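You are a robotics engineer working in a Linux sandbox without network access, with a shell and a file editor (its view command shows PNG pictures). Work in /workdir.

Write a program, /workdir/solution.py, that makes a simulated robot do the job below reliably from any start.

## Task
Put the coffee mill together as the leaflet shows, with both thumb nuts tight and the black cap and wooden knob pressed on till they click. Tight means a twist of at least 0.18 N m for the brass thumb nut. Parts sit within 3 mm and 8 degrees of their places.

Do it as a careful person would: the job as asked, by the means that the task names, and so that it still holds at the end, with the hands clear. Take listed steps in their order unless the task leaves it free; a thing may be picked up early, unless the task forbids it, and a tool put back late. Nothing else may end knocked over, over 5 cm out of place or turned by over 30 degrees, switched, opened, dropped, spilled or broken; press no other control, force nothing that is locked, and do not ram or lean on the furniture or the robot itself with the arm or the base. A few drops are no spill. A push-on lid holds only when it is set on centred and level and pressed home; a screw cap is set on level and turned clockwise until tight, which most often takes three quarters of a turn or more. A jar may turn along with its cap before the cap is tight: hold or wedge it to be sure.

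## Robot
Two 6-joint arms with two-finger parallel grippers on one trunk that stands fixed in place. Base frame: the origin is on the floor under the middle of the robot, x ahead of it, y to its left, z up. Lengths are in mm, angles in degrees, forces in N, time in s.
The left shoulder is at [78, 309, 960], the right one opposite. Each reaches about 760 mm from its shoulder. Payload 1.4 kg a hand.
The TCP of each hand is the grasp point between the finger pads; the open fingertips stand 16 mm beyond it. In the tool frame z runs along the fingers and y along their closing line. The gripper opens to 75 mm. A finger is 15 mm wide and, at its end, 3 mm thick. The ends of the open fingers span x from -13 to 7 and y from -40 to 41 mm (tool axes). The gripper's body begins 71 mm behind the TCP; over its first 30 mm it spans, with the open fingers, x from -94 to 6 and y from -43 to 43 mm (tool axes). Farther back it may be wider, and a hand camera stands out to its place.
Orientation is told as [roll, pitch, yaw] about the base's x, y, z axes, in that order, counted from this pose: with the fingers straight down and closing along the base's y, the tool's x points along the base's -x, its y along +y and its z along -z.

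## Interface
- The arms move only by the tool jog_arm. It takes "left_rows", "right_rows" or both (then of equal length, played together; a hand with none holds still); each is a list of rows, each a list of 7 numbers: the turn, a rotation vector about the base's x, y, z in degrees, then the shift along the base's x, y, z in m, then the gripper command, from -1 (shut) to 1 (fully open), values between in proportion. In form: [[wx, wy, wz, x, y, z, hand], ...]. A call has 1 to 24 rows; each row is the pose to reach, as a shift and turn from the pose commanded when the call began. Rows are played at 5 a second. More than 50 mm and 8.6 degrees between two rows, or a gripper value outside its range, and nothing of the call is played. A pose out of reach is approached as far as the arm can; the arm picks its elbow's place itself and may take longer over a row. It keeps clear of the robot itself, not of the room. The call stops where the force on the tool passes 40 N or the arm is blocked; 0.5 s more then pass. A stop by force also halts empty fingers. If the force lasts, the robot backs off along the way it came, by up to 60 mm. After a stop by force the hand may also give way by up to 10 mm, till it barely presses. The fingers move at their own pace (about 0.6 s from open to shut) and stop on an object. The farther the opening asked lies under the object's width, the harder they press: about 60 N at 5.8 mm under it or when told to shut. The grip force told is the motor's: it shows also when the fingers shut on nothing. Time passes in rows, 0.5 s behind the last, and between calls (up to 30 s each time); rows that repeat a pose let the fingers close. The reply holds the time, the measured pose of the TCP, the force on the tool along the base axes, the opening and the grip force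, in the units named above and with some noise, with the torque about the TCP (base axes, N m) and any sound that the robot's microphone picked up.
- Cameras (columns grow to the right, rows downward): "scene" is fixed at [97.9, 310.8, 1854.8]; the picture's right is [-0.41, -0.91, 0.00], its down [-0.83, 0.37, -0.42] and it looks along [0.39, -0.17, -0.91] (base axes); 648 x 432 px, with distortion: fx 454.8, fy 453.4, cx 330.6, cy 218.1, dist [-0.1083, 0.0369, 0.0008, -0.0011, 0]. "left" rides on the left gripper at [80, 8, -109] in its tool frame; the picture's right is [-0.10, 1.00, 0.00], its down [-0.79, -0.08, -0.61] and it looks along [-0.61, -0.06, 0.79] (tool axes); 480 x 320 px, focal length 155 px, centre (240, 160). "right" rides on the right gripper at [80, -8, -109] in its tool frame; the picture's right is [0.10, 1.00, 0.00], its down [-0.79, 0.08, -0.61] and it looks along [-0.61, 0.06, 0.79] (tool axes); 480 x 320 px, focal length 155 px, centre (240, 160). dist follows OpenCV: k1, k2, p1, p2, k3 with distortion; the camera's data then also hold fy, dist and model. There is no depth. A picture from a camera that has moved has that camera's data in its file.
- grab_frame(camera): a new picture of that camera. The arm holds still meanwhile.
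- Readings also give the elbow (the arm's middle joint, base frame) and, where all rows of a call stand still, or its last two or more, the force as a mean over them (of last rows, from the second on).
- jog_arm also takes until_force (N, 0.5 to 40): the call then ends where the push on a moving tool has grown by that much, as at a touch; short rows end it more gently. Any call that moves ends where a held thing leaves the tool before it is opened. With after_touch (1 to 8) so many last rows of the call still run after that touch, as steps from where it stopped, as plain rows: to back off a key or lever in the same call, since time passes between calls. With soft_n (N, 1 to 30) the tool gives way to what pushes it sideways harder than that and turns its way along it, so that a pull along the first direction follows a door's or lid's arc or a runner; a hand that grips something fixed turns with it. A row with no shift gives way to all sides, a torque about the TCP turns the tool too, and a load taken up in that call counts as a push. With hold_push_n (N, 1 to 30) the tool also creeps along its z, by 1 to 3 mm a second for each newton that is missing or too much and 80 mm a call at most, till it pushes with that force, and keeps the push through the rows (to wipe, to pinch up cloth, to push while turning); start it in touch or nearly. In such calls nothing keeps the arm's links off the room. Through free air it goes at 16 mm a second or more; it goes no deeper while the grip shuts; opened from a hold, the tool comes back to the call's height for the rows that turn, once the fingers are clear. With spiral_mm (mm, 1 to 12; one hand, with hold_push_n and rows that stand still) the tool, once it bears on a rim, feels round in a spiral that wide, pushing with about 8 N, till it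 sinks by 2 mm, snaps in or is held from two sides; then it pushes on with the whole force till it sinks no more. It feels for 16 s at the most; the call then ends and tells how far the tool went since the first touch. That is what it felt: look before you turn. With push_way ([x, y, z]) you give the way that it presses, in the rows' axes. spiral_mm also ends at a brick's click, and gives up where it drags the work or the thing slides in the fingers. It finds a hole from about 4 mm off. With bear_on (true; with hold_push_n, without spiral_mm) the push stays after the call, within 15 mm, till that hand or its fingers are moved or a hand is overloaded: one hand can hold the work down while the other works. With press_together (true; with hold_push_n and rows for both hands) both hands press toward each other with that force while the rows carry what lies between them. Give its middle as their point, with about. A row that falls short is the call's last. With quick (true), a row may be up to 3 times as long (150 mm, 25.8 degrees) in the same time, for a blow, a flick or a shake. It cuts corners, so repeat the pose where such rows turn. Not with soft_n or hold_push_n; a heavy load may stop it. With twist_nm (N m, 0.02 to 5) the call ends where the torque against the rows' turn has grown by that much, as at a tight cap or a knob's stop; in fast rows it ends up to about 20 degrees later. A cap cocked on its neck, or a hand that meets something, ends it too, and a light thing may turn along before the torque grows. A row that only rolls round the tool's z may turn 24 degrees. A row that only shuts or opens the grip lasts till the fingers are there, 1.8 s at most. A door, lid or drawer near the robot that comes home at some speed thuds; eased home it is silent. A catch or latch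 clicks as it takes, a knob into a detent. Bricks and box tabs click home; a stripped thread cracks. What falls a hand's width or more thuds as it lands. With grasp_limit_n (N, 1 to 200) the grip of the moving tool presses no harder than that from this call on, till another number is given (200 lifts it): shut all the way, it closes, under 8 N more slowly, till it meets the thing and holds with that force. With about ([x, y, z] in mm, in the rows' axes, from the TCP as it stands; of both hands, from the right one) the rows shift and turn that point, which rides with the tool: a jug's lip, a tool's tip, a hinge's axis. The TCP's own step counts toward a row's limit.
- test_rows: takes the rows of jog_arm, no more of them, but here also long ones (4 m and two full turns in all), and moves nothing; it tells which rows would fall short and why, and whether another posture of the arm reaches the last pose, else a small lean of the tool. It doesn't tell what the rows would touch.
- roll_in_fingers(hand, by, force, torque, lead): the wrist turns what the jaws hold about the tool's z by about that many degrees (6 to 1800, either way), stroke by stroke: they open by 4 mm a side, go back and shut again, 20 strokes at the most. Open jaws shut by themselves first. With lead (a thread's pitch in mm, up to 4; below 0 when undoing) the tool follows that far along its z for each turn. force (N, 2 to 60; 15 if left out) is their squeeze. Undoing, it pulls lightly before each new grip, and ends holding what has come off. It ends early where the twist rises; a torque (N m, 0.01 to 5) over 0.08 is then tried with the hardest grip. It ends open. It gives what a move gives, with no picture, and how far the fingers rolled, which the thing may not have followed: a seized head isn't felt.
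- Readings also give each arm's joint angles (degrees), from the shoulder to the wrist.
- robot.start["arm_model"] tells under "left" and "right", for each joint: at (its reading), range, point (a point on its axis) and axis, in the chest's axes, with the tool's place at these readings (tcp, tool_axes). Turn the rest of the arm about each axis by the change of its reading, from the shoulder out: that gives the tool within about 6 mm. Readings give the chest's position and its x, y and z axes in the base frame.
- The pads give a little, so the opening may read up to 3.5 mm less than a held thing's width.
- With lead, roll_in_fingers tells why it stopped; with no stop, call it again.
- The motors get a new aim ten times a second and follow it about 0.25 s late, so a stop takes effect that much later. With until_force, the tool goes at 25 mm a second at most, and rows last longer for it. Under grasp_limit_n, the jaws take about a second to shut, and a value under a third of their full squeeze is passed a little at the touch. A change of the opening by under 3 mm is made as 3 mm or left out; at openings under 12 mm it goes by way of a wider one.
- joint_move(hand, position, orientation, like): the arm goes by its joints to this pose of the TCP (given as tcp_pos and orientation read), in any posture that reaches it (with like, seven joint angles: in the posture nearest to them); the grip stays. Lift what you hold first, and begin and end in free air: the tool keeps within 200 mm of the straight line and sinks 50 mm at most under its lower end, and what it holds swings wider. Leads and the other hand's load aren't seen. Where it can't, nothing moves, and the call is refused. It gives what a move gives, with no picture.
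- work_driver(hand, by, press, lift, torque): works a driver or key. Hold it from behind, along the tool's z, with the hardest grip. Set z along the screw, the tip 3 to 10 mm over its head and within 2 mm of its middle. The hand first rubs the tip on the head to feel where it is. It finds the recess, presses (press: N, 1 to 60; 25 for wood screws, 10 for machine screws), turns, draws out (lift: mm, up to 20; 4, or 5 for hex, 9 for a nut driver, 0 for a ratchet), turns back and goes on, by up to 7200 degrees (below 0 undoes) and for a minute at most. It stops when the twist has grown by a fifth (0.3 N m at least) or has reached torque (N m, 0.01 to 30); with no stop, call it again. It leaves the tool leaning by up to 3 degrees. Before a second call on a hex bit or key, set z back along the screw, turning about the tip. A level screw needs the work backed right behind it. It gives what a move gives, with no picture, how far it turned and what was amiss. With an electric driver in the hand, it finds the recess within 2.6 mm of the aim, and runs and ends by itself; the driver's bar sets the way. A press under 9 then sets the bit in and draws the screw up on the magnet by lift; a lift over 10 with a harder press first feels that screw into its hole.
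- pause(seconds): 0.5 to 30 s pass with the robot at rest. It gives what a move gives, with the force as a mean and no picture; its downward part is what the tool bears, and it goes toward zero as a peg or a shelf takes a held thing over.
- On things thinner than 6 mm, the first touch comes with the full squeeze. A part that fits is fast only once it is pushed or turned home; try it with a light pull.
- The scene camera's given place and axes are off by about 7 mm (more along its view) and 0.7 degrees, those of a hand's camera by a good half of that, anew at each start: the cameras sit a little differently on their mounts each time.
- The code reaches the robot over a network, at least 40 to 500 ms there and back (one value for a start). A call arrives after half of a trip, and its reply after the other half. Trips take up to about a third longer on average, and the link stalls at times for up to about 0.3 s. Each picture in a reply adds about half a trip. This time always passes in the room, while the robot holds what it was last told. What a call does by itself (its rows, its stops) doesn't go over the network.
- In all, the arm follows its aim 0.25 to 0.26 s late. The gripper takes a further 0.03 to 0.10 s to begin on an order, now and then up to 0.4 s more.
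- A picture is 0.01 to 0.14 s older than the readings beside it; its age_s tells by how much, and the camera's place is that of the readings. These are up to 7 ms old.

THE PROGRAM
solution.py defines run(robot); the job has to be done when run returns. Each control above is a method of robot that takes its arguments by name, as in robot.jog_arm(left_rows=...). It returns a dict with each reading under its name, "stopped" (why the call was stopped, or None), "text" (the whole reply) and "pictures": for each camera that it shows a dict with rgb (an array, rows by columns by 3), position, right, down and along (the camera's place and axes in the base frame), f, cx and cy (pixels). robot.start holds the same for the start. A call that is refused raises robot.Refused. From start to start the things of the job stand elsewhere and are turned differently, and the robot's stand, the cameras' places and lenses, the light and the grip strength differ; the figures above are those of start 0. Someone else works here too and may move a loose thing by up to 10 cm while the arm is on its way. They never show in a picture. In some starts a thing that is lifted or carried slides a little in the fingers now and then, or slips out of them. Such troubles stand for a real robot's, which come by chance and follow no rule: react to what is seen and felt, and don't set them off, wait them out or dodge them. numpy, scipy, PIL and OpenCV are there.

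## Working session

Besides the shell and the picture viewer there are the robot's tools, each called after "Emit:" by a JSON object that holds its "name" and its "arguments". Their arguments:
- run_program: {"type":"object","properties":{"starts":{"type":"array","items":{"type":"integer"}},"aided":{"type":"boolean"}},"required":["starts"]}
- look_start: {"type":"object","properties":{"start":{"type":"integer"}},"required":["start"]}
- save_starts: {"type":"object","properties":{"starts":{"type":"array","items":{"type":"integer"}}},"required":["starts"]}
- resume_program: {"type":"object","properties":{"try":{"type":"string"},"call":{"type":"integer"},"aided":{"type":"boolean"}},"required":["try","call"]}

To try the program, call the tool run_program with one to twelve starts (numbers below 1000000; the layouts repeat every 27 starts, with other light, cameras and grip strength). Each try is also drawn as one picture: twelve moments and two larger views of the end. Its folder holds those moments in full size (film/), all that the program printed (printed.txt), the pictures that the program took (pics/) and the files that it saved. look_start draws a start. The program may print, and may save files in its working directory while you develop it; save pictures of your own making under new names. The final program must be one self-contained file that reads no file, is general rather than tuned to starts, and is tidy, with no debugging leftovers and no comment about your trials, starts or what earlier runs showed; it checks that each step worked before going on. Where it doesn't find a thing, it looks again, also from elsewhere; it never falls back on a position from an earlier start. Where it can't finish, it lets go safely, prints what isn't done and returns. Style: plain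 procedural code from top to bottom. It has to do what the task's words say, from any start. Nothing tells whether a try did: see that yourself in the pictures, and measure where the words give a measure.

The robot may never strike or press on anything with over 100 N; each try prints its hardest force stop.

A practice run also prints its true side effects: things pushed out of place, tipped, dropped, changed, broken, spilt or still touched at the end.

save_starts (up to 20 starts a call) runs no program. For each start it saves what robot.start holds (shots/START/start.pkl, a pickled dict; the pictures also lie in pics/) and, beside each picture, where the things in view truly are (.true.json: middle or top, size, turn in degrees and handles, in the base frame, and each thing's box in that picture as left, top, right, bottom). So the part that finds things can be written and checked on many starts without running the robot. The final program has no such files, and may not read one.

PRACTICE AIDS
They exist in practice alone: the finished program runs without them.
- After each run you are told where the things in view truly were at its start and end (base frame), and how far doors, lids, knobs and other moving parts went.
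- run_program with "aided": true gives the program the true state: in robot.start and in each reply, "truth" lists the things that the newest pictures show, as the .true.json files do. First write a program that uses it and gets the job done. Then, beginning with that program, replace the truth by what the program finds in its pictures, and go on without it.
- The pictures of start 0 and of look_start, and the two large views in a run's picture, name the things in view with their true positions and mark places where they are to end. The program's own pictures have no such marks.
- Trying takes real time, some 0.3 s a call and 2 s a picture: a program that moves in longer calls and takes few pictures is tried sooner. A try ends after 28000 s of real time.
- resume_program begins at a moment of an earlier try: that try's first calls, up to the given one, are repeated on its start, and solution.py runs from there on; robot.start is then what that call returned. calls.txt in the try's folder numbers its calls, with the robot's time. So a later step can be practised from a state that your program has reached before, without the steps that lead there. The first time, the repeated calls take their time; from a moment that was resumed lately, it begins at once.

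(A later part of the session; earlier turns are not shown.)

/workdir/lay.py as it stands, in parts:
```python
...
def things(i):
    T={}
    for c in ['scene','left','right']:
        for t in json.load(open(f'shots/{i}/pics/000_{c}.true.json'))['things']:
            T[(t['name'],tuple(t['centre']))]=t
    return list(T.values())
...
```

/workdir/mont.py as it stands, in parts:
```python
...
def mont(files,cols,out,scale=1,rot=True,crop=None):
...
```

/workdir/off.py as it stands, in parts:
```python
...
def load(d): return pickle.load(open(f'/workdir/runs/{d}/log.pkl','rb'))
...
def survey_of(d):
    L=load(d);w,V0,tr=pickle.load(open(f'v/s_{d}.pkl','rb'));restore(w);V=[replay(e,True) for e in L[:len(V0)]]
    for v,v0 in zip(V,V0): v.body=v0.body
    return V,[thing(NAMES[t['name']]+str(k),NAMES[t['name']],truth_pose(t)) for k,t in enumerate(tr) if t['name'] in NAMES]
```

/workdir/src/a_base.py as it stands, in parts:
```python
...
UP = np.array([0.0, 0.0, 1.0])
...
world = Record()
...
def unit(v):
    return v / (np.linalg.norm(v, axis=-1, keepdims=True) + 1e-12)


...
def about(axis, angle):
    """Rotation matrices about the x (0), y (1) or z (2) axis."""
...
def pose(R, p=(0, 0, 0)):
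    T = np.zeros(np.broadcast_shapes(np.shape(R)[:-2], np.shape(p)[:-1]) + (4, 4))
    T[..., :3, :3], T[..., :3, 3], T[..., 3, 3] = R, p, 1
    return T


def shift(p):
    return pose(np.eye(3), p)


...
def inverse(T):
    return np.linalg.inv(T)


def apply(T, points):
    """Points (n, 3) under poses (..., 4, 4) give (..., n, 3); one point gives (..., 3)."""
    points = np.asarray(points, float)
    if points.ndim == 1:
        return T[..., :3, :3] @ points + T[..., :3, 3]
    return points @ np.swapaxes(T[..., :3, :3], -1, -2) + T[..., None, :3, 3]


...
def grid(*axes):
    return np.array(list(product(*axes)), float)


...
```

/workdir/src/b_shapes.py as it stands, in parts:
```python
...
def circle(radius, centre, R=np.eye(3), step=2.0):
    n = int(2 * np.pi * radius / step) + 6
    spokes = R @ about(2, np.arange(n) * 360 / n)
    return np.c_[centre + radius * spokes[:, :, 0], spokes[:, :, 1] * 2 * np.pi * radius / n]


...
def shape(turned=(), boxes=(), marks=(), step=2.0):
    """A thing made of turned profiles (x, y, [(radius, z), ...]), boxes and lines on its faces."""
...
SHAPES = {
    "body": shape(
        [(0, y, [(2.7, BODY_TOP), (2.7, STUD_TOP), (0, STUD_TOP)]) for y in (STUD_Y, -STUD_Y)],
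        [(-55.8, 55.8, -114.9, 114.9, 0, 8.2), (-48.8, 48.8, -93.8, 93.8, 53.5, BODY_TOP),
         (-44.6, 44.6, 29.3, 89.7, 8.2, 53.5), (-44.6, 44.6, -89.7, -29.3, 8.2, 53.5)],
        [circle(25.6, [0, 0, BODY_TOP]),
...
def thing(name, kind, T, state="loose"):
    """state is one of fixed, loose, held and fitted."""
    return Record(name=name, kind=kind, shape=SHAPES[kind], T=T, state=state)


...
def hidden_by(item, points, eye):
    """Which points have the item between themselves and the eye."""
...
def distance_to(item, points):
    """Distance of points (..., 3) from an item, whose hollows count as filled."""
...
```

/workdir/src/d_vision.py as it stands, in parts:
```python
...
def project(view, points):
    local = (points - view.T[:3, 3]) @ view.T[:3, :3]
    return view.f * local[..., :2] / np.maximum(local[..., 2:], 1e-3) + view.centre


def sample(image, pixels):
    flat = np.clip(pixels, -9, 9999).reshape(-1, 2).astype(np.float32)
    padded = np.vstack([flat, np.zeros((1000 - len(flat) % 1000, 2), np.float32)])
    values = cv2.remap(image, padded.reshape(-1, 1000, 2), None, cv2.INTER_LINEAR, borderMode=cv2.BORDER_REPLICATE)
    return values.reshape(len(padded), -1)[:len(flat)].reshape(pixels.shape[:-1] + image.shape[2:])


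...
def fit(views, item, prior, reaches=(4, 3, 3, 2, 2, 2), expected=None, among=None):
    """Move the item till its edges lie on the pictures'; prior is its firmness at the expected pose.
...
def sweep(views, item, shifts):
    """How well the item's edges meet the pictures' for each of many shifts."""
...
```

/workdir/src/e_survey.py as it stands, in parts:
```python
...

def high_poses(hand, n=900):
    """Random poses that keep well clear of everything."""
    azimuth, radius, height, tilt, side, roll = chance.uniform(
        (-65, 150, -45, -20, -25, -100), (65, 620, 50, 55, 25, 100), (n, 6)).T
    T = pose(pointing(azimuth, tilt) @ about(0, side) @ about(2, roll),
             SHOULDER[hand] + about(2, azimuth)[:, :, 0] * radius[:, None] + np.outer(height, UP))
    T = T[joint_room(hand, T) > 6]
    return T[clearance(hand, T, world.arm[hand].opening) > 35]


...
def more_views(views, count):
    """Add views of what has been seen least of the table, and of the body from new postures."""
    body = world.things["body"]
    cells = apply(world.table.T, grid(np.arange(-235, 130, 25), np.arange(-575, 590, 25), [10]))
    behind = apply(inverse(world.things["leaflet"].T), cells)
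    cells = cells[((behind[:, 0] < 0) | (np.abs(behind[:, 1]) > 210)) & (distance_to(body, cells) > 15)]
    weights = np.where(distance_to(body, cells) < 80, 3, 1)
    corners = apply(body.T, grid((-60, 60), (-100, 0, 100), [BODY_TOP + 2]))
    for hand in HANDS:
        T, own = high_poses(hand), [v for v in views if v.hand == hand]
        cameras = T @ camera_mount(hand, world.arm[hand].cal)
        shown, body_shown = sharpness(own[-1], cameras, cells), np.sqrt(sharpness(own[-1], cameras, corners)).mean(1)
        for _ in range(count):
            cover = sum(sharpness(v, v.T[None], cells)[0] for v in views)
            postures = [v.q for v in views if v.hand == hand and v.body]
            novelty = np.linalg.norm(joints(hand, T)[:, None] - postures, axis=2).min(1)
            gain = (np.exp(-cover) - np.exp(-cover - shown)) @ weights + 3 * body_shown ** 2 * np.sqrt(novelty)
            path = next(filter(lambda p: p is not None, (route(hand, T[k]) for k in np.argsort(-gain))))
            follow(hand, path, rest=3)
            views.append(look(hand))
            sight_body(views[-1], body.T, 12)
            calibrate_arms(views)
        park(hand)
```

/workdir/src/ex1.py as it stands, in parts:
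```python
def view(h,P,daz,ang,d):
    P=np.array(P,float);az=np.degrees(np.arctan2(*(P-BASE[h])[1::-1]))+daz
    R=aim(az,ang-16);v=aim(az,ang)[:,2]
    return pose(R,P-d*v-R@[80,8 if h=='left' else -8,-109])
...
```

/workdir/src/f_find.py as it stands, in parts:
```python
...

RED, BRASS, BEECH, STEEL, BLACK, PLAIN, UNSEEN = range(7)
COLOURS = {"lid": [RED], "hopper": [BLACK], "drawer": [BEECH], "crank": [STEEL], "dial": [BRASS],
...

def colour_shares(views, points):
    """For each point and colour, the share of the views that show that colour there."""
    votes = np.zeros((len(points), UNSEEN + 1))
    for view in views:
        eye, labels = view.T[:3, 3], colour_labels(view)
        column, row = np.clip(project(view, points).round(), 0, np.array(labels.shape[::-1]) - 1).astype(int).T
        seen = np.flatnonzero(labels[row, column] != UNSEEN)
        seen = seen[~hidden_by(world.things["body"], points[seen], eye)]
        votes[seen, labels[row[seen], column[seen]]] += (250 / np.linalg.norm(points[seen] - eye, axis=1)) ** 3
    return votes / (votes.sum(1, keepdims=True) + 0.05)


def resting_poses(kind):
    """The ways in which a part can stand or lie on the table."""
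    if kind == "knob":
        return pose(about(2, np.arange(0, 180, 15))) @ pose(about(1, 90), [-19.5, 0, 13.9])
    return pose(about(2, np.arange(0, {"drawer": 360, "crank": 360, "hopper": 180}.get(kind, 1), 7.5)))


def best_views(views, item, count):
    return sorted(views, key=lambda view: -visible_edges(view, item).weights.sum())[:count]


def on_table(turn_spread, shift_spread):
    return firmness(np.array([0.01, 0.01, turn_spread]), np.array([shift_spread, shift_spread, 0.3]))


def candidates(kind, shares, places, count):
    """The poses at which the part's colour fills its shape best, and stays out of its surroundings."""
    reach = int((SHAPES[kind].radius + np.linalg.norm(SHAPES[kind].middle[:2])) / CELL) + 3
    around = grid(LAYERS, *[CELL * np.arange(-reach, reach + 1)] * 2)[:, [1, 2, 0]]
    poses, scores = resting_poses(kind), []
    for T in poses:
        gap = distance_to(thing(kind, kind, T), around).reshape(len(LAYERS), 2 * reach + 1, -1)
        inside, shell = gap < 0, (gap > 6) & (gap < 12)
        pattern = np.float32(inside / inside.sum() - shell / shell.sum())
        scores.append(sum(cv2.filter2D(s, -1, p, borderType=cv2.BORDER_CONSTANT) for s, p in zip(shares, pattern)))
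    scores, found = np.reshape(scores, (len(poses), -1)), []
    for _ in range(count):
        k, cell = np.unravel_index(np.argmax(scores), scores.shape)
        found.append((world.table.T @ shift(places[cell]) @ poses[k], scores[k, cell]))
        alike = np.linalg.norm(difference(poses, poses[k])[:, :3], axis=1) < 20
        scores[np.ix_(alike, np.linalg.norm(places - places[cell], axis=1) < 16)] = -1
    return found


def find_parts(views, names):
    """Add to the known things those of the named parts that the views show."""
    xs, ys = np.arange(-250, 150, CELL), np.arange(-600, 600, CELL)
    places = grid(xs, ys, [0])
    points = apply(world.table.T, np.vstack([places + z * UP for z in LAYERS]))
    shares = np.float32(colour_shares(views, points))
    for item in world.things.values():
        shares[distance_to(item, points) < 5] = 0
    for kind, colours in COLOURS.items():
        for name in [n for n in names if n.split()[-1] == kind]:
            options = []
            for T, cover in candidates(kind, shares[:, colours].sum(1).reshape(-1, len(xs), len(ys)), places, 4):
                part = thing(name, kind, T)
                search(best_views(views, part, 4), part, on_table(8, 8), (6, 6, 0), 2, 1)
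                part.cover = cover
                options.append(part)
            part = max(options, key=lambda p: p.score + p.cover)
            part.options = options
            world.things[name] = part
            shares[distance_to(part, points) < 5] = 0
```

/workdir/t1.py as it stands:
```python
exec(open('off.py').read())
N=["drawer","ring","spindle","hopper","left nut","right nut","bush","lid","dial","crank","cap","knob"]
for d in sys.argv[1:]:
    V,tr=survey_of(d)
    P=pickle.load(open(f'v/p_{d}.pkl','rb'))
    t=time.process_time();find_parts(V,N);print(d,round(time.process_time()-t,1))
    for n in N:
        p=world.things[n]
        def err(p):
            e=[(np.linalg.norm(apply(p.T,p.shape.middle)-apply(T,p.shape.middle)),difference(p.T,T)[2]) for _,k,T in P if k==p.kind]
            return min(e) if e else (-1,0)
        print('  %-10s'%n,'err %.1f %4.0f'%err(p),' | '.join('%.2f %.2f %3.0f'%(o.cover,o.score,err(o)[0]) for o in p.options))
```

View /workdir/v/a.png

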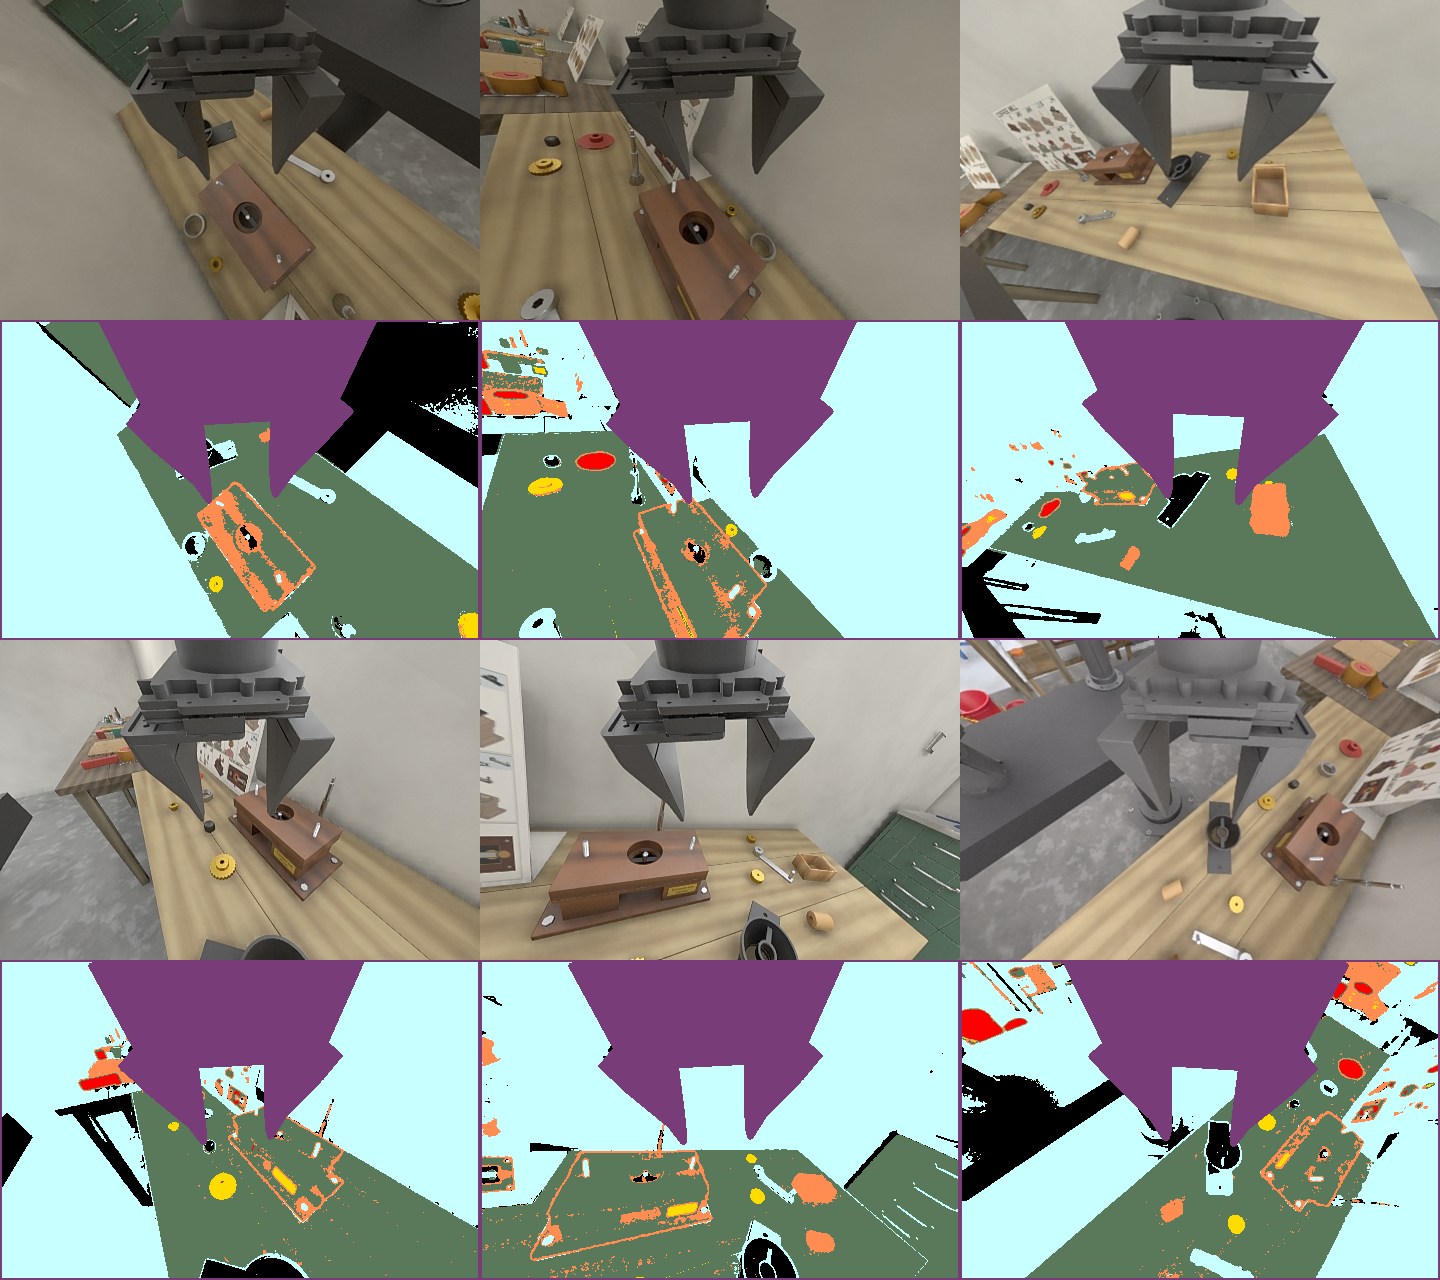

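```bash
cd /workdir && python - <<'E'
s=open('src/f_find.py').read()
a=s.index('RED, BRASS');b=s.index('def colour_shares')
s=s[:a]+'''RED, BRASS, BEECH, GREY, PLAIN, UNSEEN = range(6)
COLOURS = {"lid": RED, "hopper": GREY, "drawer": BEECH, "crank": GREY, "dial": BRASS, "ring": GREY,
           "knob": BEECH, "spindle": GREY, "cap": GREY, "nut": BRASS, "bush": BRASS}
LAYERS, CELL = (3, 9, 15, 24, 34), 4.0


def colour_labels(view):
    """The colour of each pixel; grey counts only in front of the table, as wall and leaflet are grey too."""
    _, red, yellow = np.moveaxis(view.tone - world.arm[view.hand].table_tone, -1, 0)
    red = red - 0.6 * yellow
    grey = (yellow < -0.045) & (np.abs(red) < 0.06)
    over_table = np.zeros(grey.shape, np.uint8)
    for value, item in ((1, world.table), (0, world.things["leaflet"])):
        points = apply(item.T, item.shape.edges[:, :3])
        points = points[(points - view.T[:3, 3]) @ view.T[:3, 2] > 10]
        if len(points):
            cv2.fillConvexPoly(over_table, cv2.convexHull(project(view, points).astype(np.int32)), value)
    return np.select([(view.mask > 0) | grey & (over_table == 0), grey, red > 0.3, (yellow > 0.14) & (red < 0.03),
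                      (red > 0.028) & (red < 0.15)], [UNSEEN, GREY, RED, BRASS, BEECH], PLAIN)


'''+s[b:]
s=s.replace("for kind, colours in","for kind, colour in").replace("shares[:, colours].sum(1)","shares[:, colour]").replace("places, 4)","places, 6)")
open('src/f_find.py','w').write(s)
s=open('t1.py').read()
s=s.replace("        print('  %-10s'","        if err(p)[0]>3 or p.score<0.4 or (p.kind in('drawer','crank') and abs(err(p)[1])>5): print('  %-10s'")
open('t1.py','w').write(s)
E
python t1.py 010_start{0,3} 011_start{13..17} > v/o1 & python t1.py 011_start{18..24} > v/o2; wait; cat v/o1 v/o2
```

```text
010_start0 11.1
  drawer     err 5.4    8 0.45 0.19  25 | 0.45 0.21  21 | 0.45 0.18  25 | 0.45 0.21   3 | 0.43 0.26  24 | 0.43 0.30   5
  ring       err 438.5  -88 0.39 0.12 439 | 0.36 0.13 381 | 0.34 0.14 448 | 0.33 0.13 145 | 0.31 0.14 212 | 0.29 0.16 369
  hopper     err 401.9  135 0.47 0.13 402 | 0.46 0.12 401 | 0.44 0.12 401 | 0.44 0.13 404 | 0.43 0.13 402 | 0.42 0.09  58
  knob       err 191.1    0 0.66 0.35   1 | 0.63 0.28   3 | 0.60 0.22   7 | 0.59 0.45 191 | 0.56 0.19  10 | 0.55 0.37 176
010_start3 11.1
  hopper     err 69.8  -86 0.45 0.11 504 | 0.44 0.13  70 | 0.42 0.10 501 | 0.41 0.12 504 | 0.41 0.11  65 | 0.40 0.11 503
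  bush       err 2.1   67 0.62 0.39   2 | 0.25 0.22 455 | 0.21 0.20  12 | 0.15 0.21   7 | 0.14 0.26 121 | 0.12 0.16  12
011_start13 9.2
  ring       err 206.6   45 0.37 0.11 245 | 0.35 0.17 207 | 0.34 0.16 218 | 0.34 0.16 546 | 0.32 0.12 309 | 0.29 0.16 221
  hopper     err 227.5   24 0.46 0.12 227 | 0.45 0.12 227 | 0.44 0.13 219 | 0.43 0.13 224 | 0.42 0.15 216 | 0.42 0.07  70
011_start14 10.6
  drawer     err 0.9    0 0.51 0.13   4 | 0.51 0.32  19 | 0.51 0.40   1 | 0.50 0.14   3 | 0.47 0.13   2 | 0.47 0.18   8
  ring       err 179.3  123 0.38 0.11 179 | 0.38 0.11 306 | 0.29 0.12 175 | 0.29 0.14 189 | 0.29 0.12 300 | 0.28 0.12 100
  hopper     err 243.2 -174 0.45 0.11  64 | 0.44 0.11  55 | 0.44 0.16 243 | 0.44 0.12 236 | 0.43 0.10  54 | 0.43 0.08  64
  knob       err 1.6    0 0.68 0.30   2 | 0.65 0.27   2 | 0.61 0.14   4 | 0.56 0.15   9 | 0.55 0.10   7 | 0.53 0.11  10
011_start15 9.4
  drawer     err 25.1  -92 0.52 0.18  23 | 0.51 0.18  26 | 0.50 0.16  28 | 0.49 0.24  25 | 0.49 0.16  27 | 0.48 0.27  25
  ring       err 282.5 -147 0.34 0.14 339 | 0.32 0.12 135 | 0.30 0.19 282 | 0.28 0.10 176 | 0.25 0.17 336 | 0.24 0.12 134
  hopper     err 383.1  112 0.48 0.15 383 | 0.47 0.10 377 | 0.47 0.11 381 | 0.47 0.12 382 | 0.46 0.12 379 | 0.46 0.12 379
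  knob       err 1.2    0 0.70 0.39   1 | 0.67 0.33   1 | 0.62 0.21   5 | 0.60 0.20   3 | 0.54 0.17   8 | 0.51 0.17   3
011_start16 9.1
  drawer     err 3.6   -8 0.45 0.18  26 | 0.45 0.19  30 | 0.45 0.32  23 | 0.44 0.33   4 | 0.44 0.18   4 | 0.44 0.17  23
  ring       err 242.9  -56 0.42 0.18 243 | 0.40 0.12 392 | 0.38 0.16 492 | 0.34 0.16 236 | 0.32 0.16 221 | 0.32 0.14 400
  spindle    err 70.8 -140 0.55 0.14  71 | 0.40 0.09 633 | 0.39 0.09 611 | 0.38 0.13 750 | 0.36 0.13 342 | 0.33 0.03 478
  hopper     err 436.2 -163 0.50 0.15 436 | 0.49 0.12 447 | 0.48 0.13 434 | 0.46 0.13 437 | 0.45 0.13 439 | 0.44 0.12 451
  bush       err 249.8  -67 0.40 0.26 250 | 0.38 0.24 253 | 0.28 0.23 241 | 0.26 0.26 244 | 0.22 0.19 246 | 0.18 0.25 823
  dial       err 244.1   40 0.51 0.16 559 | 0.50 0.15 633 | 0.48 0.21 244 | 0.29 0.19 556 | 0.28 0.18 257 | 0.26 0.22 240
  cap        err 625.1   25 0.49 0.17 625 | 0.46 0.14 737 | 0.44 0.18 602 | 0.40 0.14 823 | 0.38 0.10 1041 | 0.38 0.21 715
011_start17 9.3
  ring       err 396.2  169 0.37 0.11 232 | 0.35 0.14 359 | 0.35 0.14 436 | 0.34 0.16 396 | 0.29 0.15 617 | 0.28 0.14 358
  hopper     err 294.3  173 0.47 0.13 294 | 0.46 0.08  65 | 0.45 0.08  68 | 0.45 0.09 291 | 0.44 0.11 294 | 0.44 0.13 294
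  cap        err 559.8 -151 0.45 0.13 273 | 0.45 0.17 560 | 0.39 0.09 1008 | 0.38 0.21 710 | 0.38 0.15 716 | 0.37 0.24 142
  knob       err 1.3    0 0.68 0.38   1 | 0.64 0.19   3 | 0.61 0.23   3 | 0.58 0.18   6 | 0.55 0.25  10 | 0.55 0.21   1
011_start18 11.2
  ring       err 554.0  -54 0.36 0.21 554 | 0.33 0.12 262 | 0.31 0.16 846 | 0.30 0.17 450 | 0.30 0.18 668 | 0.30 0.26 552
  hopper     err 502.8 -170 0.47 0.16 503 | 0.46 0.13 500 | 0.46 0.15 503 | 0.46 0.14 502 | 0.45 0.13 502 | 0.45 0.13 499
  knob       err 0.5   -0 0.57 0.40   1 | 0.54 0.29   2 | 0.54 0.22   6 | 0.49 0.27 267 | 0.48 0.18  10 | 0.47 0.22 272
011_start19 10.9
  hopper     err 52.7  105 0.46 0.09  64 | 0.44 0.10  63 | 0.41 0.10  67 | 0.40 0.10  70 | 0.40 0.18  53 | 0.40 0.15  47
011_start20 9.1
  drawer     err 22.5  172 0.45 0.15  22 | 0.45 0.16  16 | 0.43 0.17  37 | 0.42 0.17  27 | 0.41 0.08 309 | 0.41 0.26  22
  ring       err 480.6 -152 0.36 0.12 327 | 0.35 0.15 481 | 0.33 0.11 119 | 0.31 0.15 746 | 0.30 0.16 471 | 0.30 0.14 490
  hopper     err 396.9  177 0.50 0.16 397 | 0.49 0.11 397 | 0.49 0.11 402 | 0.48 0.11 400 | 0.47 0.10 402 | 0.46 0.12 400
  knob       err 1.0    0 0.61 0.31   1 | 0.57 0.18 318 | 0.56 0.23   4 | 0.54 0.18   6 | 0.53 0.16 325 | 0.52 0.22 339
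011_start21 10.6
  hopper     err 46.6  119 0.44 0.10  63 | 0.42 0.09  49 | 0.42 0.10  68 | 0.41 0.14  46 | 0.41 0.15  47 | 0.41 0.13  49
011_start22 9.0
  ring       err 373.4 -179 0.39 0.12 373 | 0.38 0.12 249 | 0.31 0.11  80 | 0.30 0.12 386 | 0.30 0.10 237 | 0.30 0.13 374
  hopper     err 317.8 -174 0.49 0.15 318 | 0.48 0.14 308 | 0.47 0.14 318 | 0.45 0.14 316 | 0.45 0.12  60 | 0.45 0.14 315
  knob       err 0.9   -0 0.70 0.35   1 | 0.66 0.23 297 | 0.65 0.20 299 | 0.64 0.26   2 | 0.64 0.19   2 | 0.61 0.31 298
011_start23 9.2
  drawer     err 7.1   92 0.46 0.22  42 | 0.45 0.18  29 | 0.45 0.21  26 | 0.44 0.25   7 | 0.41 0.17  32 | 0.41 0.18  41
  ring       err 346.3  172 0.37 0.13 346 | 0.36 0.14 305 | 0.36 0.14 301 | 0.36 0.14 656 | 0.35 0.12 262 | 0.32 0.16 290
  spindle    err 378.7 -114 0.66 0.13 379 | 0.40 0.17 267 | 0.39 0.05 794 | 0.39 0.05 325 | 0.39 0.03 1022 | 0.38 0.12 494
  hopper     err 300.4   40 0.43 0.10  56 | 0.42 0.10  58 | 0.41 0.10  58 | 0.41 0.14  50 | 0.41 0.15  50 | 0.39 0.17 300
  bush       err 0.8  146 0.69 0.32   1 | 0.32 0.22 423 | 0.20 0.25   9 | 0.14 0.23   9 | 0.10 0.29 318 | 0.10 0.10 355
  crank      err 3.3   -0 0.51 0.51   3 | 0.49 0.17 333 | 0.48 0.29   6 | 0.47 0.14 339 | 0.46 0.17 418 | 0.46 0.15 335
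  cap        err 245.4   72 0.51 0.09 706 | 0.46 0.22 245 | 0.43 0.21 328 | 0.43 0.16 258 | 0.43 0.13 120 | 0.42 0.14 692
011_start24 8.9
  ring       err 286.3   55 0.37 0.15 286 | 0.35 0.12 223 | 0.35 0.13 263 | 0.34 0.15 297 | 0.33 0.17 334 | 0.29 0.15 638
  hopper     err 277.0 -119 0.48 0.09 269 | 0.46 0.11 277 | 0.46 0.09 275 | 0.46 0.09 276 | 0.45 0.10 269 | 0.45 0.10 278
  knob       err 0.8    0 0.75 0.35   1 | 0.67 0.18   2 | 0.67 0.18   7 | 0.58 0.15   2 | 0.58 0.16   2 | 0.56 0.17   7
```

```bash
cd /workdir && cat > t2.py <<'E'
exec(open('off.py').read())
PAL=np.array([(0,0,255),(0,220,255),(80,140,255),(255,255,200),(40,60,40),(120,60,120)],np.float32)
ims=[]
for d in ('011_start13','010_start0','011_start16'):
    V,tr=survey_of(d)
    xs, ys = np.arange(-250, 150, CELL), np.arange(-600, 600, CELL)
    places = grid(xs, ys, [0])
    points = apply(world.table.T, np.vstack([places + z * UP for z in (3,15,34)]))
    s=colour_shares(V,points)
    ims+=list((s@PAL).reshape(3,len(xs),len(ys),3).astype(np.uint8))
mont(ims,3,'v/a.png',1.7)
E
python t2.py
```

```text
(no output)
```

View /workdir/v/a.png

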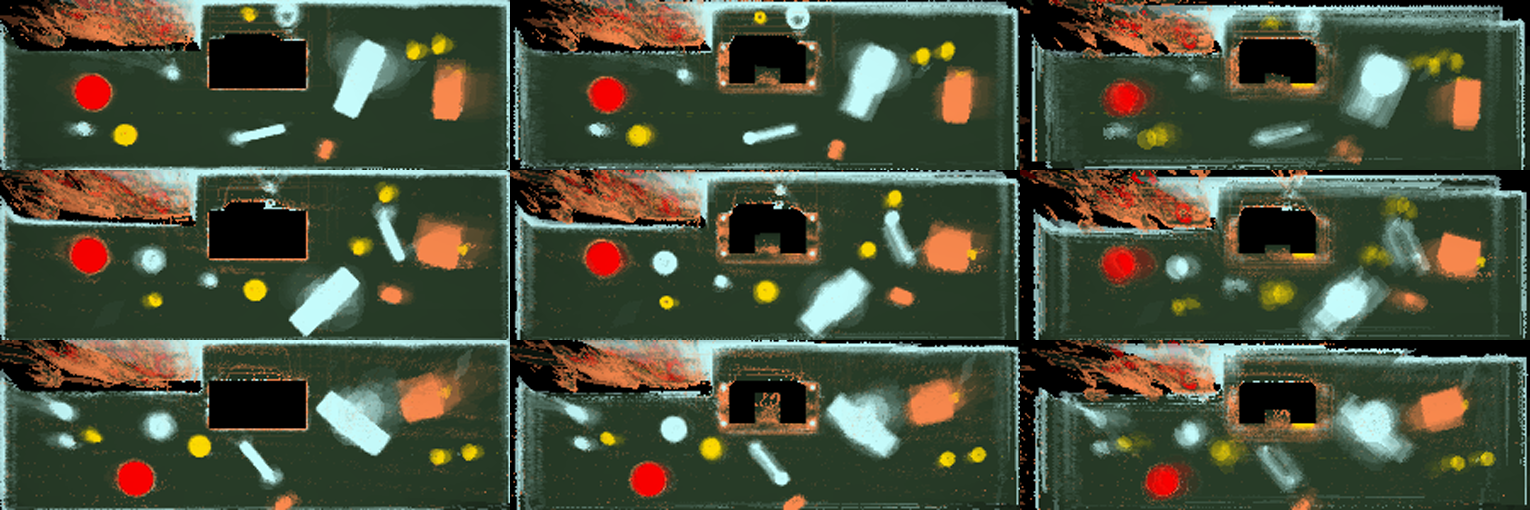

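```bash
cd /workdir && python - <<'E'
s=open('src/f_find.py').read()
s=s.replace('''    return np.select([(view.mask > 0) | grey & (over_table == 0), grey, red > 0.3, (yellow > 0.14) & (red < 0.03),
                      (red > 0.028) & (red < 0.15)], [UNSEEN, GREY, RED, BRASS, BEECH], PLAIN)
''','''    unseen = (view.mask > 0) | grey & (cv2.erode(over_table, np.ones((9, 9))) == 0)
    return np.select([unseen, grey, red > 0.3, (yellow > 0.14) & (red < 0.03), (red > 0.028) & (red < 0.15)],
                     [UNSEEN, GREY, RED, BRASS, BEECH], PLAIN)
''')
a=s.index('def candidates')
s=s[:a]+'''def colour_cover(item, shares):
    """For each cell of the table, how well a colour fills the item there and stays out of its surroundings."""
    reach = int((item.shape.radius + np.linalg.norm(item.shape.middle[:2])) / CELL) + 3
    around = grid(LAYERS, *[CELL * np.arange(-reach, reach + 1)] * 2)[:, [1, 2, 0]]
    gap = distance_to(item, around).reshape(len(LAYERS), 2 * reach + 1, -1)
    shell = (gap.min(0) > 4) & (gap.min(0) < 12) & (gap < 12)
    pattern = np.float32((gap < 0) / (gap < 0).sum() - shell / shell.sum())
    return sum(cv2.filter2D(s, -1, p, borderType=cv2.BORDER_CONSTANT) for s, p in zip(shares, pattern)).ravel()


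def likeliest(views, name, shares, places):
    """The part where its colour and its outline agree best with the views."""
    kind, options = name.split()[-1], []
    poses = resting_poses(kind)
    covers = np.array([colour_cover(thing(name, kind, T), shares) for T in poses])
    span = 4 + 0.15 * SHAPES[kind].radius
    shifts = grid(*[np.arange(-span, span, 2.5)] * 2, [0])
    while len(options) < 4 and covers.max() > max([0.15] + [p.evidence - 0.6 for p in options]):
        near = np.linalg.norm(places - places[covers.max(0).argmax()], axis=1) < 35
        guesses = []
        for T, cover in zip(poses, covers[:, near]):
            if cover.max() > 0.8 * covers.max():
                part = thing(name, kind, world.table.T @ shift(places[near][cover.argmax()]) @ T)
                chosen = guesses[0].views if guesses else best_views(views, part, 4)
                scores = sweep(chosen, part, shifts)
                part.T = shift(shifts[scores.argmax()]) @ part.T
                guesses.append(Record(part=part, views=chosen, cover=cover.max(), score=scores.max()))
        guesses = sorted(guesses, key=lambda g: -g.score)[:4]
        for g in guesses:
            g.part.evidence = g.cover + fit(g.views, g.part, on_table(8, 8))
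        options.append(max((g.part for g in guesses), key=lambda p: p.evidence))
        covers[:, near] = 0
    return max(options, key=lambda p: p.evidence, default=None), options


def find_parts(views, names):
    """Add to the known things those of the named parts that the views show."""
    xs, ys = np.arange(-250, 150, CELL), np.arange(-600, 600, CELL)
    places = grid(xs, ys, [0])
    points = apply(world.table.T, np.vstack([places + z * UP for z in LAYERS]))
    shares = np.float32(colour_shares(views, points))
    shares[behind_leaflet(points)] = 0
    for item in world.things.values():
        shares[distance_to(item, points) < 5] = 0
    for kind, colour in COLOURS.items():
        for name in [n for n in names if n.endswith(kind)]:
            part, options = likeliest(views, name, shares[:, colour].reshape(-1, len(xs), len(ys)), places)
            part.options = options
            world.things[name] = part
            shares[distance_to(part, points) < 8] = 0


'''
open('src/f_find.py','w').write(s)
s=open('src/e_survey.py').read()
s=s.replace('''    behind = apply(inverse(world.things["leaflet"].T), cells)
    cells = cells[((behind[:, 0] < 0) | (np.abs(behind[:, 1]) > 210)) & (distance_to(body, cells) > 15)]
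''','''    cells = cells[~behind_leaflet(cells) & (distance_to(body, cells) > 15)]
''').replace('''def high_poses''','''def behind_leaflet(points):
    local = apply(inverse(world.things["leaflet"].T), points)
    return (local[:, 0] > 0) & (np.abs(local[:, 1]) < 210)


def high_poses''')
open('src/e_survey.py','w').write(s)
s=open('t1.py').read()
s=s.replace("o.cover","o.evidence-o.score").replace("p.score<0.4","p.evidence<0.9 or sorted([0]+[o.evidence for o in p.options])[-2]>p.evidence-0.2 and p.kind!='nut'")
open('t1.py','w').write(s)
E
python t1.py 010_start{0,3} 011_start{13..17} > v/o1 & python t1.py 011_start{18..24} > v/o2; wait; cat v/o1 v/o2
```

```text
010_start0 9.7
  drawer     err 1.6    0 0.39 0.51   2 | 0.34 0.39   1 | 0.39 0.12 166 | 0.31 0.22  17
  spindle    err 0.7   53 0.71 0.13 256 | 0.49 0.21  21 | 0.47 0.46   1
010_start3 10.1
  drawer     err 1.3   -2 0.44 0.38   1 | 0.48 0.21  25 | 0.29 0.17  25 | 0.25 0.22  13
011_start13 8.8
011_start14 8.6
  drawer     err 1.0    0 0.46 0.40   1 | 0.35 0.23  15 | 0.34 0.12 233 | 0.31 0.16   8
011_start15 7.9
011_start16 8.7
  drawer     err 1.2    0 0.40 0.47   1 | 0.40 0.22  24 | 0.30 0.11 400 | 0.25 0.25  25
  spindle    err 3.3 -140 0.54 0.15  72 | 0.50 0.33   3 | 0.33 0.10 356 | 0.30 0.09 682
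011_start17 8.9
  drawer     err 1.2   -1 0.38 0.45   1 | 0.33 0.43   1 | 0.32 0.11 158 | 0.25 0.18  25
011_start18 11.0
  hopper     err 1.5 -180 0.50 0.54   2 | 0.49 0.15 505 | 0.43 0.56   2 | 0.43 0.45   2
011_start19 8.6
011_start20 11.8
  drawer     err 1.4    0 0.37 0.43   1 | 0.37 0.10 292 | 0.34 0.37   1 | 0.32 0.27   6
  spindle    err 0.9  -52 0.76 0.09 167 | 0.59 0.44   1
011_start21 7.5
011_start22 8.9
  drawer     err 1.0   -0 0.39 0.45   1 | 0.39 0.22  25 | 0.36 0.24   4 | 0.32 0.10 232
  spindle    err 1.3  -12 0.79 0.15 235 | 0.61 0.49   1
  knob       err 291.5   -0 0.76 0.38   1 | 0.61 0.56 292
011_start23 10.4
  drawer     err 1.8    1 0.35 0.52   2 | 0.34 0.52   2 | 0.31 0.11 125
  spindle    err 0.1 -114 0.71 0.13 379 | 0.58 0.43   0
  crank      err 3.3   -0 0.60 0.51   3 | 0.56 0.36   2
011_start24 9.0
  drawer     err 2.0    0 0.40 0.51   2 | 0.33 0.39   6 | 0.28 0.11 286
  spindle    err 2.2 -115 0.65 0.15 278 | 0.48 0.45   2 | 0.39 0.08 124
  crank      err 1.6   -2 0.53 0.46   2 | 0.49 0.31   3 | 0.47 0.29 551
```

```bash
cd /workdir && cat > t2.py <<'E'
exec(open('off.py').read())
for d in sys.argv[1:]:
    V,tr=survey_of(d)
    P=pickle.load(open(f'v/p_{d}.pkl','rb'))
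    for n,k,T in P: world.things[n]=thing(n,k,T)
    knob=[t for t in world.things.values() if t.kind=='knob'][0]
    print(d)
    for e,T in enumerate((knob.T,knob.T@pose(about(1,180),[0,0,39.1]))):
        out=[]
        for v in V:
            ray=apply(inverse(T),v.T[:3,3]);c=unit(ray)[2]
            if c<0.15: continue
            k=Record(**vars(knob));fit([v],k,on_table(3,2))
            T2=k.T@inverse(knob.T)@T
            pts=[apply(T2,circle(r,[0,0,0])[:,:3]) for r in (1.5,8)]
            if sample(v.mask,project(v,pts[1])).max()>0 or any(hidden_by(o,pts[1],v.T[:3,3]).any() for o in world.things.values() if o is not knob): continue
            b=[np.median(sample(v.tone,project(v,p))[:,0]) for p in pts]
            out.append((c*8.4*155/np.linalg.norm(ray),b[1]-b[0]))
        print('  ',e,' '.join('%.1f:%.2f'%o for o in sorted(out)[::-1][:9]))
E
python t2.py 010_start{0,3} 011_start{13..17} > v/o1 & python t2.py 011_start{18..24} > v/o2; wait; cat v/o1 v/o2
```

```text
010_start0
   0 2.4:-0.04 1.7:0.01 1.4:-0.02 1.0:-0.00
   1 2.1:0.00 2.1:0.01 2.0:-0.02 1.4:0.01 1.2:-0.02 1.2:-0.01 0.6:-0.11
010_start3
   0 2.2:-0.04 1.9:-0.01 1.6:-0.00 1.6:0.00 1.5:-0.01 1.4:0.01 1.4:0.00 1.3:-0.03 1.3:-0.03
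   1 
011_start13
   0 2.1:-0.06 1.6:-0.00 0.6:-0.06
   1 1.4:0.01 1.3:-0.04 1.2:0.02 0.8:-0.02 0.8:-0.01 0.7:-0.04 0.6:-0.03 0.5:-0.02
011_start14
   0 2.4:0.01 2.3:-0.04 2.0:-0.07 2.0:0.01 1.9:-0.03 1.9:-0.05 1.8:-0.06 1.5:-0.06 1.5:-0.00
   1 
011_start15
   0 1.9:-0.04
   1 2.2:-0.01 1.9:-0.01 1.9:0.00 1.6:-0.01 1.4:-0.01 1.4:-0.01 1.2:0.01 0.9:-0.03 0.8:-0.04
011_start16
   0 2.9:0.01 2.0:-0.06 2.0:-0.04 1.0:-0.02
   1 1.9:0.01 1.6:-0.01 1.5:-0.01
011_start17
   0 0.9:0.04 0.7:0.01 0.3:0.00 0.3:0.06
   1 2.2:-0.02 1.8:-0.01 1.6:-0.00 1.4:0.02
011_start18
   0 
   1 2.7:-0.04 2.1:-0.04 1.9:-0.01 1.8:-0.04 1.6:0.00 1.5:-0.00 1.4:-0.02 1.3:0.02 1.3:-0.03
011_start19
   0 1.3:0.01 1.2:-0.00 0.9:-0.03 0.7:-0.11 0.6:-0.01 0.6:-0.02 0.4:-0.02
   1 2.5:-0.03 1.9:-0.02 1.9:-0.03 1.9:-0.00 0.6:0.02
011_start20
   0 1.3:0.01
   1 2.0:-0.01 1.9:0.02 1.8:-0.01 1.7:-0.01 1.5:0.01 1.5:-0.00 1.4:-0.03 1.4:-0.02 1.2:-0.01
011_start21
   0 
   1 2.2:-0.04 2.0:-0.04 1.8:0.01 1.7:-0.01 1.5:-0.02 1.4:-0.03 1.4:-0.03 1.3:-0.05 1.1:0.00
011_start22
   0 1.9:-0.04 1.9:-0.04 1.8:-0.03 1.6:0.01
   1 1.4:-0.01 1.3:0.00 0.9:-0.03 0.8:-0.01 0.7:0.01 0.6:0.01 0.6:0.00
011_start23
   0 1.7:0.00 1.5:-0.01 1.5:-0.01 1.3:-0.02 1.1:-0.00 0.8:-0.01
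   1 
011_start24
   0 2.2:0.00 2.1:-0.04 2.0:-0.04 2.0:-0.01 1.3:-0.01 1.1:-0.06 0.7:-0.07
   1 1.8:-0.02 1.1:-0.01 0.9:0.00 0.6:0.01
```

```bash
cd /workdir && sed -i 's/c=unit(ray)\[2\]/c=-unit(ray)[2]/; s/\[:9\]/[:6]/' t2.py; python t2.py 010_start{0,3} 011_start{13..17} > v/o1 & python t2.py 011_start{18..24} > v/o2; wait; cat v/o1 v/o2
```

```text
010_start0
   0 2.1:0.61 2.1:0.52 2.0:0.29 1.4:0.35 1.4:0.39 1.2:0.49
   1 2.2:-0.00 1.6:0.03 1.2:0.05 0.8:0.05
010_start3
   0 
   1 2.1:0.02 1.8:0.00 1.7:0.08 1.5:0.03 1.4:-0.02 1.4:-0.04
011_start13
   0 1.3:0.51 1.0:0.49 0.5:0.18
   1 1.9:0.00 1.3:0.01 0.5:0.02
011_start14
   0 
   1 2.3:0.01 2.0:0.02 2.0:0.03 1.9:0.06 1.8:0.02 1.3:0.06
011_start15
   0 2.1:0.27 1.9:0.41 1.8:0.46 1.6:0.36 1.2:0.39 1.2:-0.04
   1 1.6:0.01
011_start16
   0 2.3:0.16 1.7:0.34 1.4:0.56 1.4:0.18 0.9:0.05
   1 2.7:0.01 1.9:0.02 0.8:0.00
011_start17
   0 1.8:0.23 1.6:0.17 1.3:0.15
   1 0.8:0.13 0.6:0.07
011_start18
   0 2.7:0.31 1.7:0.54 1.6:0.44 1.5:0.45 1.5:0.47 1.3:0.57
   1 
011_start19
   0 2.6:0.69 1.9:0.43 1.9:0.36 1.8:0.27
   1 1.2:0.01 1.0:0.04 0.7:0.06 0.5:0.07 0.5:0.07
011_start20
   0 2.0:0.66 1.7:0.29 1.7:0.14 1.5:0.62 1.4:0.18 1.2:0.45
   1 0.7:0.00
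011_start21
   0 2.2:0.50 1.9:0.43 1.9:0.45 1.5:0.12 1.4:0.34 1.3:0.84
   1 
011_start22
   0 1.3:0.05 1.3:0.39 0.6:0.12 0.5:0.16 0.4:0.02
   1 1.8:0.01 1.7:0.01 1.6:-0.00 1.2:-0.02
011_start23
   0 
   1 1.8:0.06 1.6:0.00 1.4:0.14 1.3:0.03 1.3:0.00 1.1:0.04
011_start24
   0 1.8:0.65 0.8:0.68 0.6:0.04
   1 2.3:0.04 2.2:0.02 2.0:0.03 1.5:0.01 1.0:-0.01
```

```bash
cd /workdir && cat lay.py | head -40; ls shots | head -40; python - <<'E'
import pickle,json,glob
print(glob.glob('shots/0/pics/*'))
t=json.load(open(glob.glob('shots/0/pics/*scene.true.json')[0]))
print(json.dumps(t)[:2500])
E
```

```text
import json,pickle,numpy as np,cv2
def things(i):
    T={}
    for c in ['scene','left','right']:
        for t in json.load(open(f'shots/{i}/pics/000_{c}.true.json'))['things']:
            T[(t['name'],tuple(t['centre']))]=t
    return list(T.values())
if __name__=='__main__':
    by={}
    for i in range(27):
        for t in things(i): by.setdefault(t['name'],[]).append((i,t))
    for n,l in by.items():
        c=np.array([t['centre'] for i,t in l])
        print(n,len(l),c.min(0),c.max(0),{tuple(t['size']) for i,t in l},{t['tilt'] for i,t in l},{tuple(t['foot_top_z']) for i,t in l})
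    for i in range(27):
        d=pickle.load(open(f'shots/{i}/start.pkl','rb'))
        p=d['pictures']
        print(i,p['scene']['position'].round(),p['scene']['rgb'].shape[:2],p['scene']['f'],p['left']['f'],p['right']['f'],d['left_tcp_pos'],d['right_tcp_pos'],d['chest position'],[ (t['centre'],t['yaw']) for t in things(i) if t['name']=='leaflet'])
0
1
10
11
12
13
14
15
16
17
18
19
2
20
21
22
23
24
25
26
3
4
5
6
7
8
9
['shots/0/pics/000_scene.png', 'shots/0/pics/000_left.json', 'shots/0/pics/000_left.png', 'shots/0/pics/000_scene.json', 'shots/0/pics/000_scene.true.json', 'shots/0/pics/000_right.true.json', 'shots/0/pics/000_right.png', 'shots/0/pics/000_left.true.json', 'shots/0/pics/000_right.json']
{"time_s": 0.0, "things": [{"name": "grounds drawer", "centre": [523.0, -332.0, 761.0], "size": [56.0, 106.0, 42.0], "yaw": -16.0, "tilt": 0, "foot_top_z": [740.0, 781.0], "box": [455, 163, 486, 186]}, {"name": "ring burr", "centre": [524.0, 345.0, 749.0], "size": [50.0, 50.0, 18.0], "yaw": 86.0, "tilt": 0, "foot_top_z": [740.0, 757.0], "box": [240, 260, 260, 281]}, {"name": "burr spindle", "centre": [683.0, 69.0, 806.0], "size": [32.0, 32.0, 132.0], "yaw": -53.0, "tilt": 0, "foot_top_z": [740.0, 872.0], "box": [318, 158, 330, 189]}, {"name": "bean hopper", "centre": [420.0, -49.0, 763.0], "size": [176.0, 80.0, 46.0], "yaw": -48.0, "tilt": 0, "foot_top_z": [740.0, 786.0], "handles": [[391.0, -74.0, 780.0]], "box": [383, 215, 427, 281]}, {"name": "brass bush", "centre": [432.0, 346.0, 749.0], "size": [27.0, 27.0, 18.0], "yaw": 161.0, "tilt": 0, "foot_top_z": [740.0, 758.0], "box": [256, 297, 268, 309]}, {"name": "hopper lid", "centre": [545.0, 497.0, 752.0], "size": [80.0, 80.0, 23.0], "yaw": 77.0, "tilt": 0, "foot_top_z": [740.0, 763.0], "handles": [[545.0, 497.0, 757.0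]]}, {"name": "grind dial", "centre": [452.0, 112.0, 749.0], "size": [48.0, 48.0, 18.0], "yaw": 45.0, "tilt": 0, "foot_top_z": [740.0, 758.0], "box": [336, 251, 354, 270]}, {"name": "mill crank", "centre": [567.0, -209.0, 755.0], "size": [116.0, 26.0, 30.0], "yaw": -157.0, "tilt": 0, "foot_top_z": [740.0, 770.0], "box": [413, 165, 448, 196]}, {"name": "brass thumb nut", "centre": [659.0, -200.0, 749.0], "size": [30.0, 30.0, 18.0], "yaw": 104.0, "tilt": 0, "foot_top_z": [740.0, 758.0], "box": [407, 150, 418, 161]}, {"name": "brass thumb nut", "centre": [539.0, -133.0, 749.0], "size": [30.0, 30.0, 18.0], "yaw": 80.0, "tilt": 0, "foot_top_z": [740.0, 758.0], "box": [407, 192, 418, 203]}, {"name": "black spindle cap", "centre": [477.0, 217.0, 750.0], "size": [26.0, 26.0, 20.0], "yaw": -174.0, "tilt": 0, "foot_top_z": [740.0, 760.0], "box": [298, 262, 309, 273]}, {"name": "wooden crank knob", "centre": [426.0, -208.0, 754.0], "size": [28.0, 28.0, 40.0], "yaw": 67.0, "tilt": 90, "foot_top_z": [740.0, 768.0], "box": [448, 216, 465, 227]}, {"name": "leaflet", "centre": [679.0, 456.0, 888.0], "size": [420.0, 115.0, 296.0], "yaw": -93.0, "tilt": 0, "foot_top_z": [740.0, 1036.0], "box": [55, 145, 273, 284]}]}
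```

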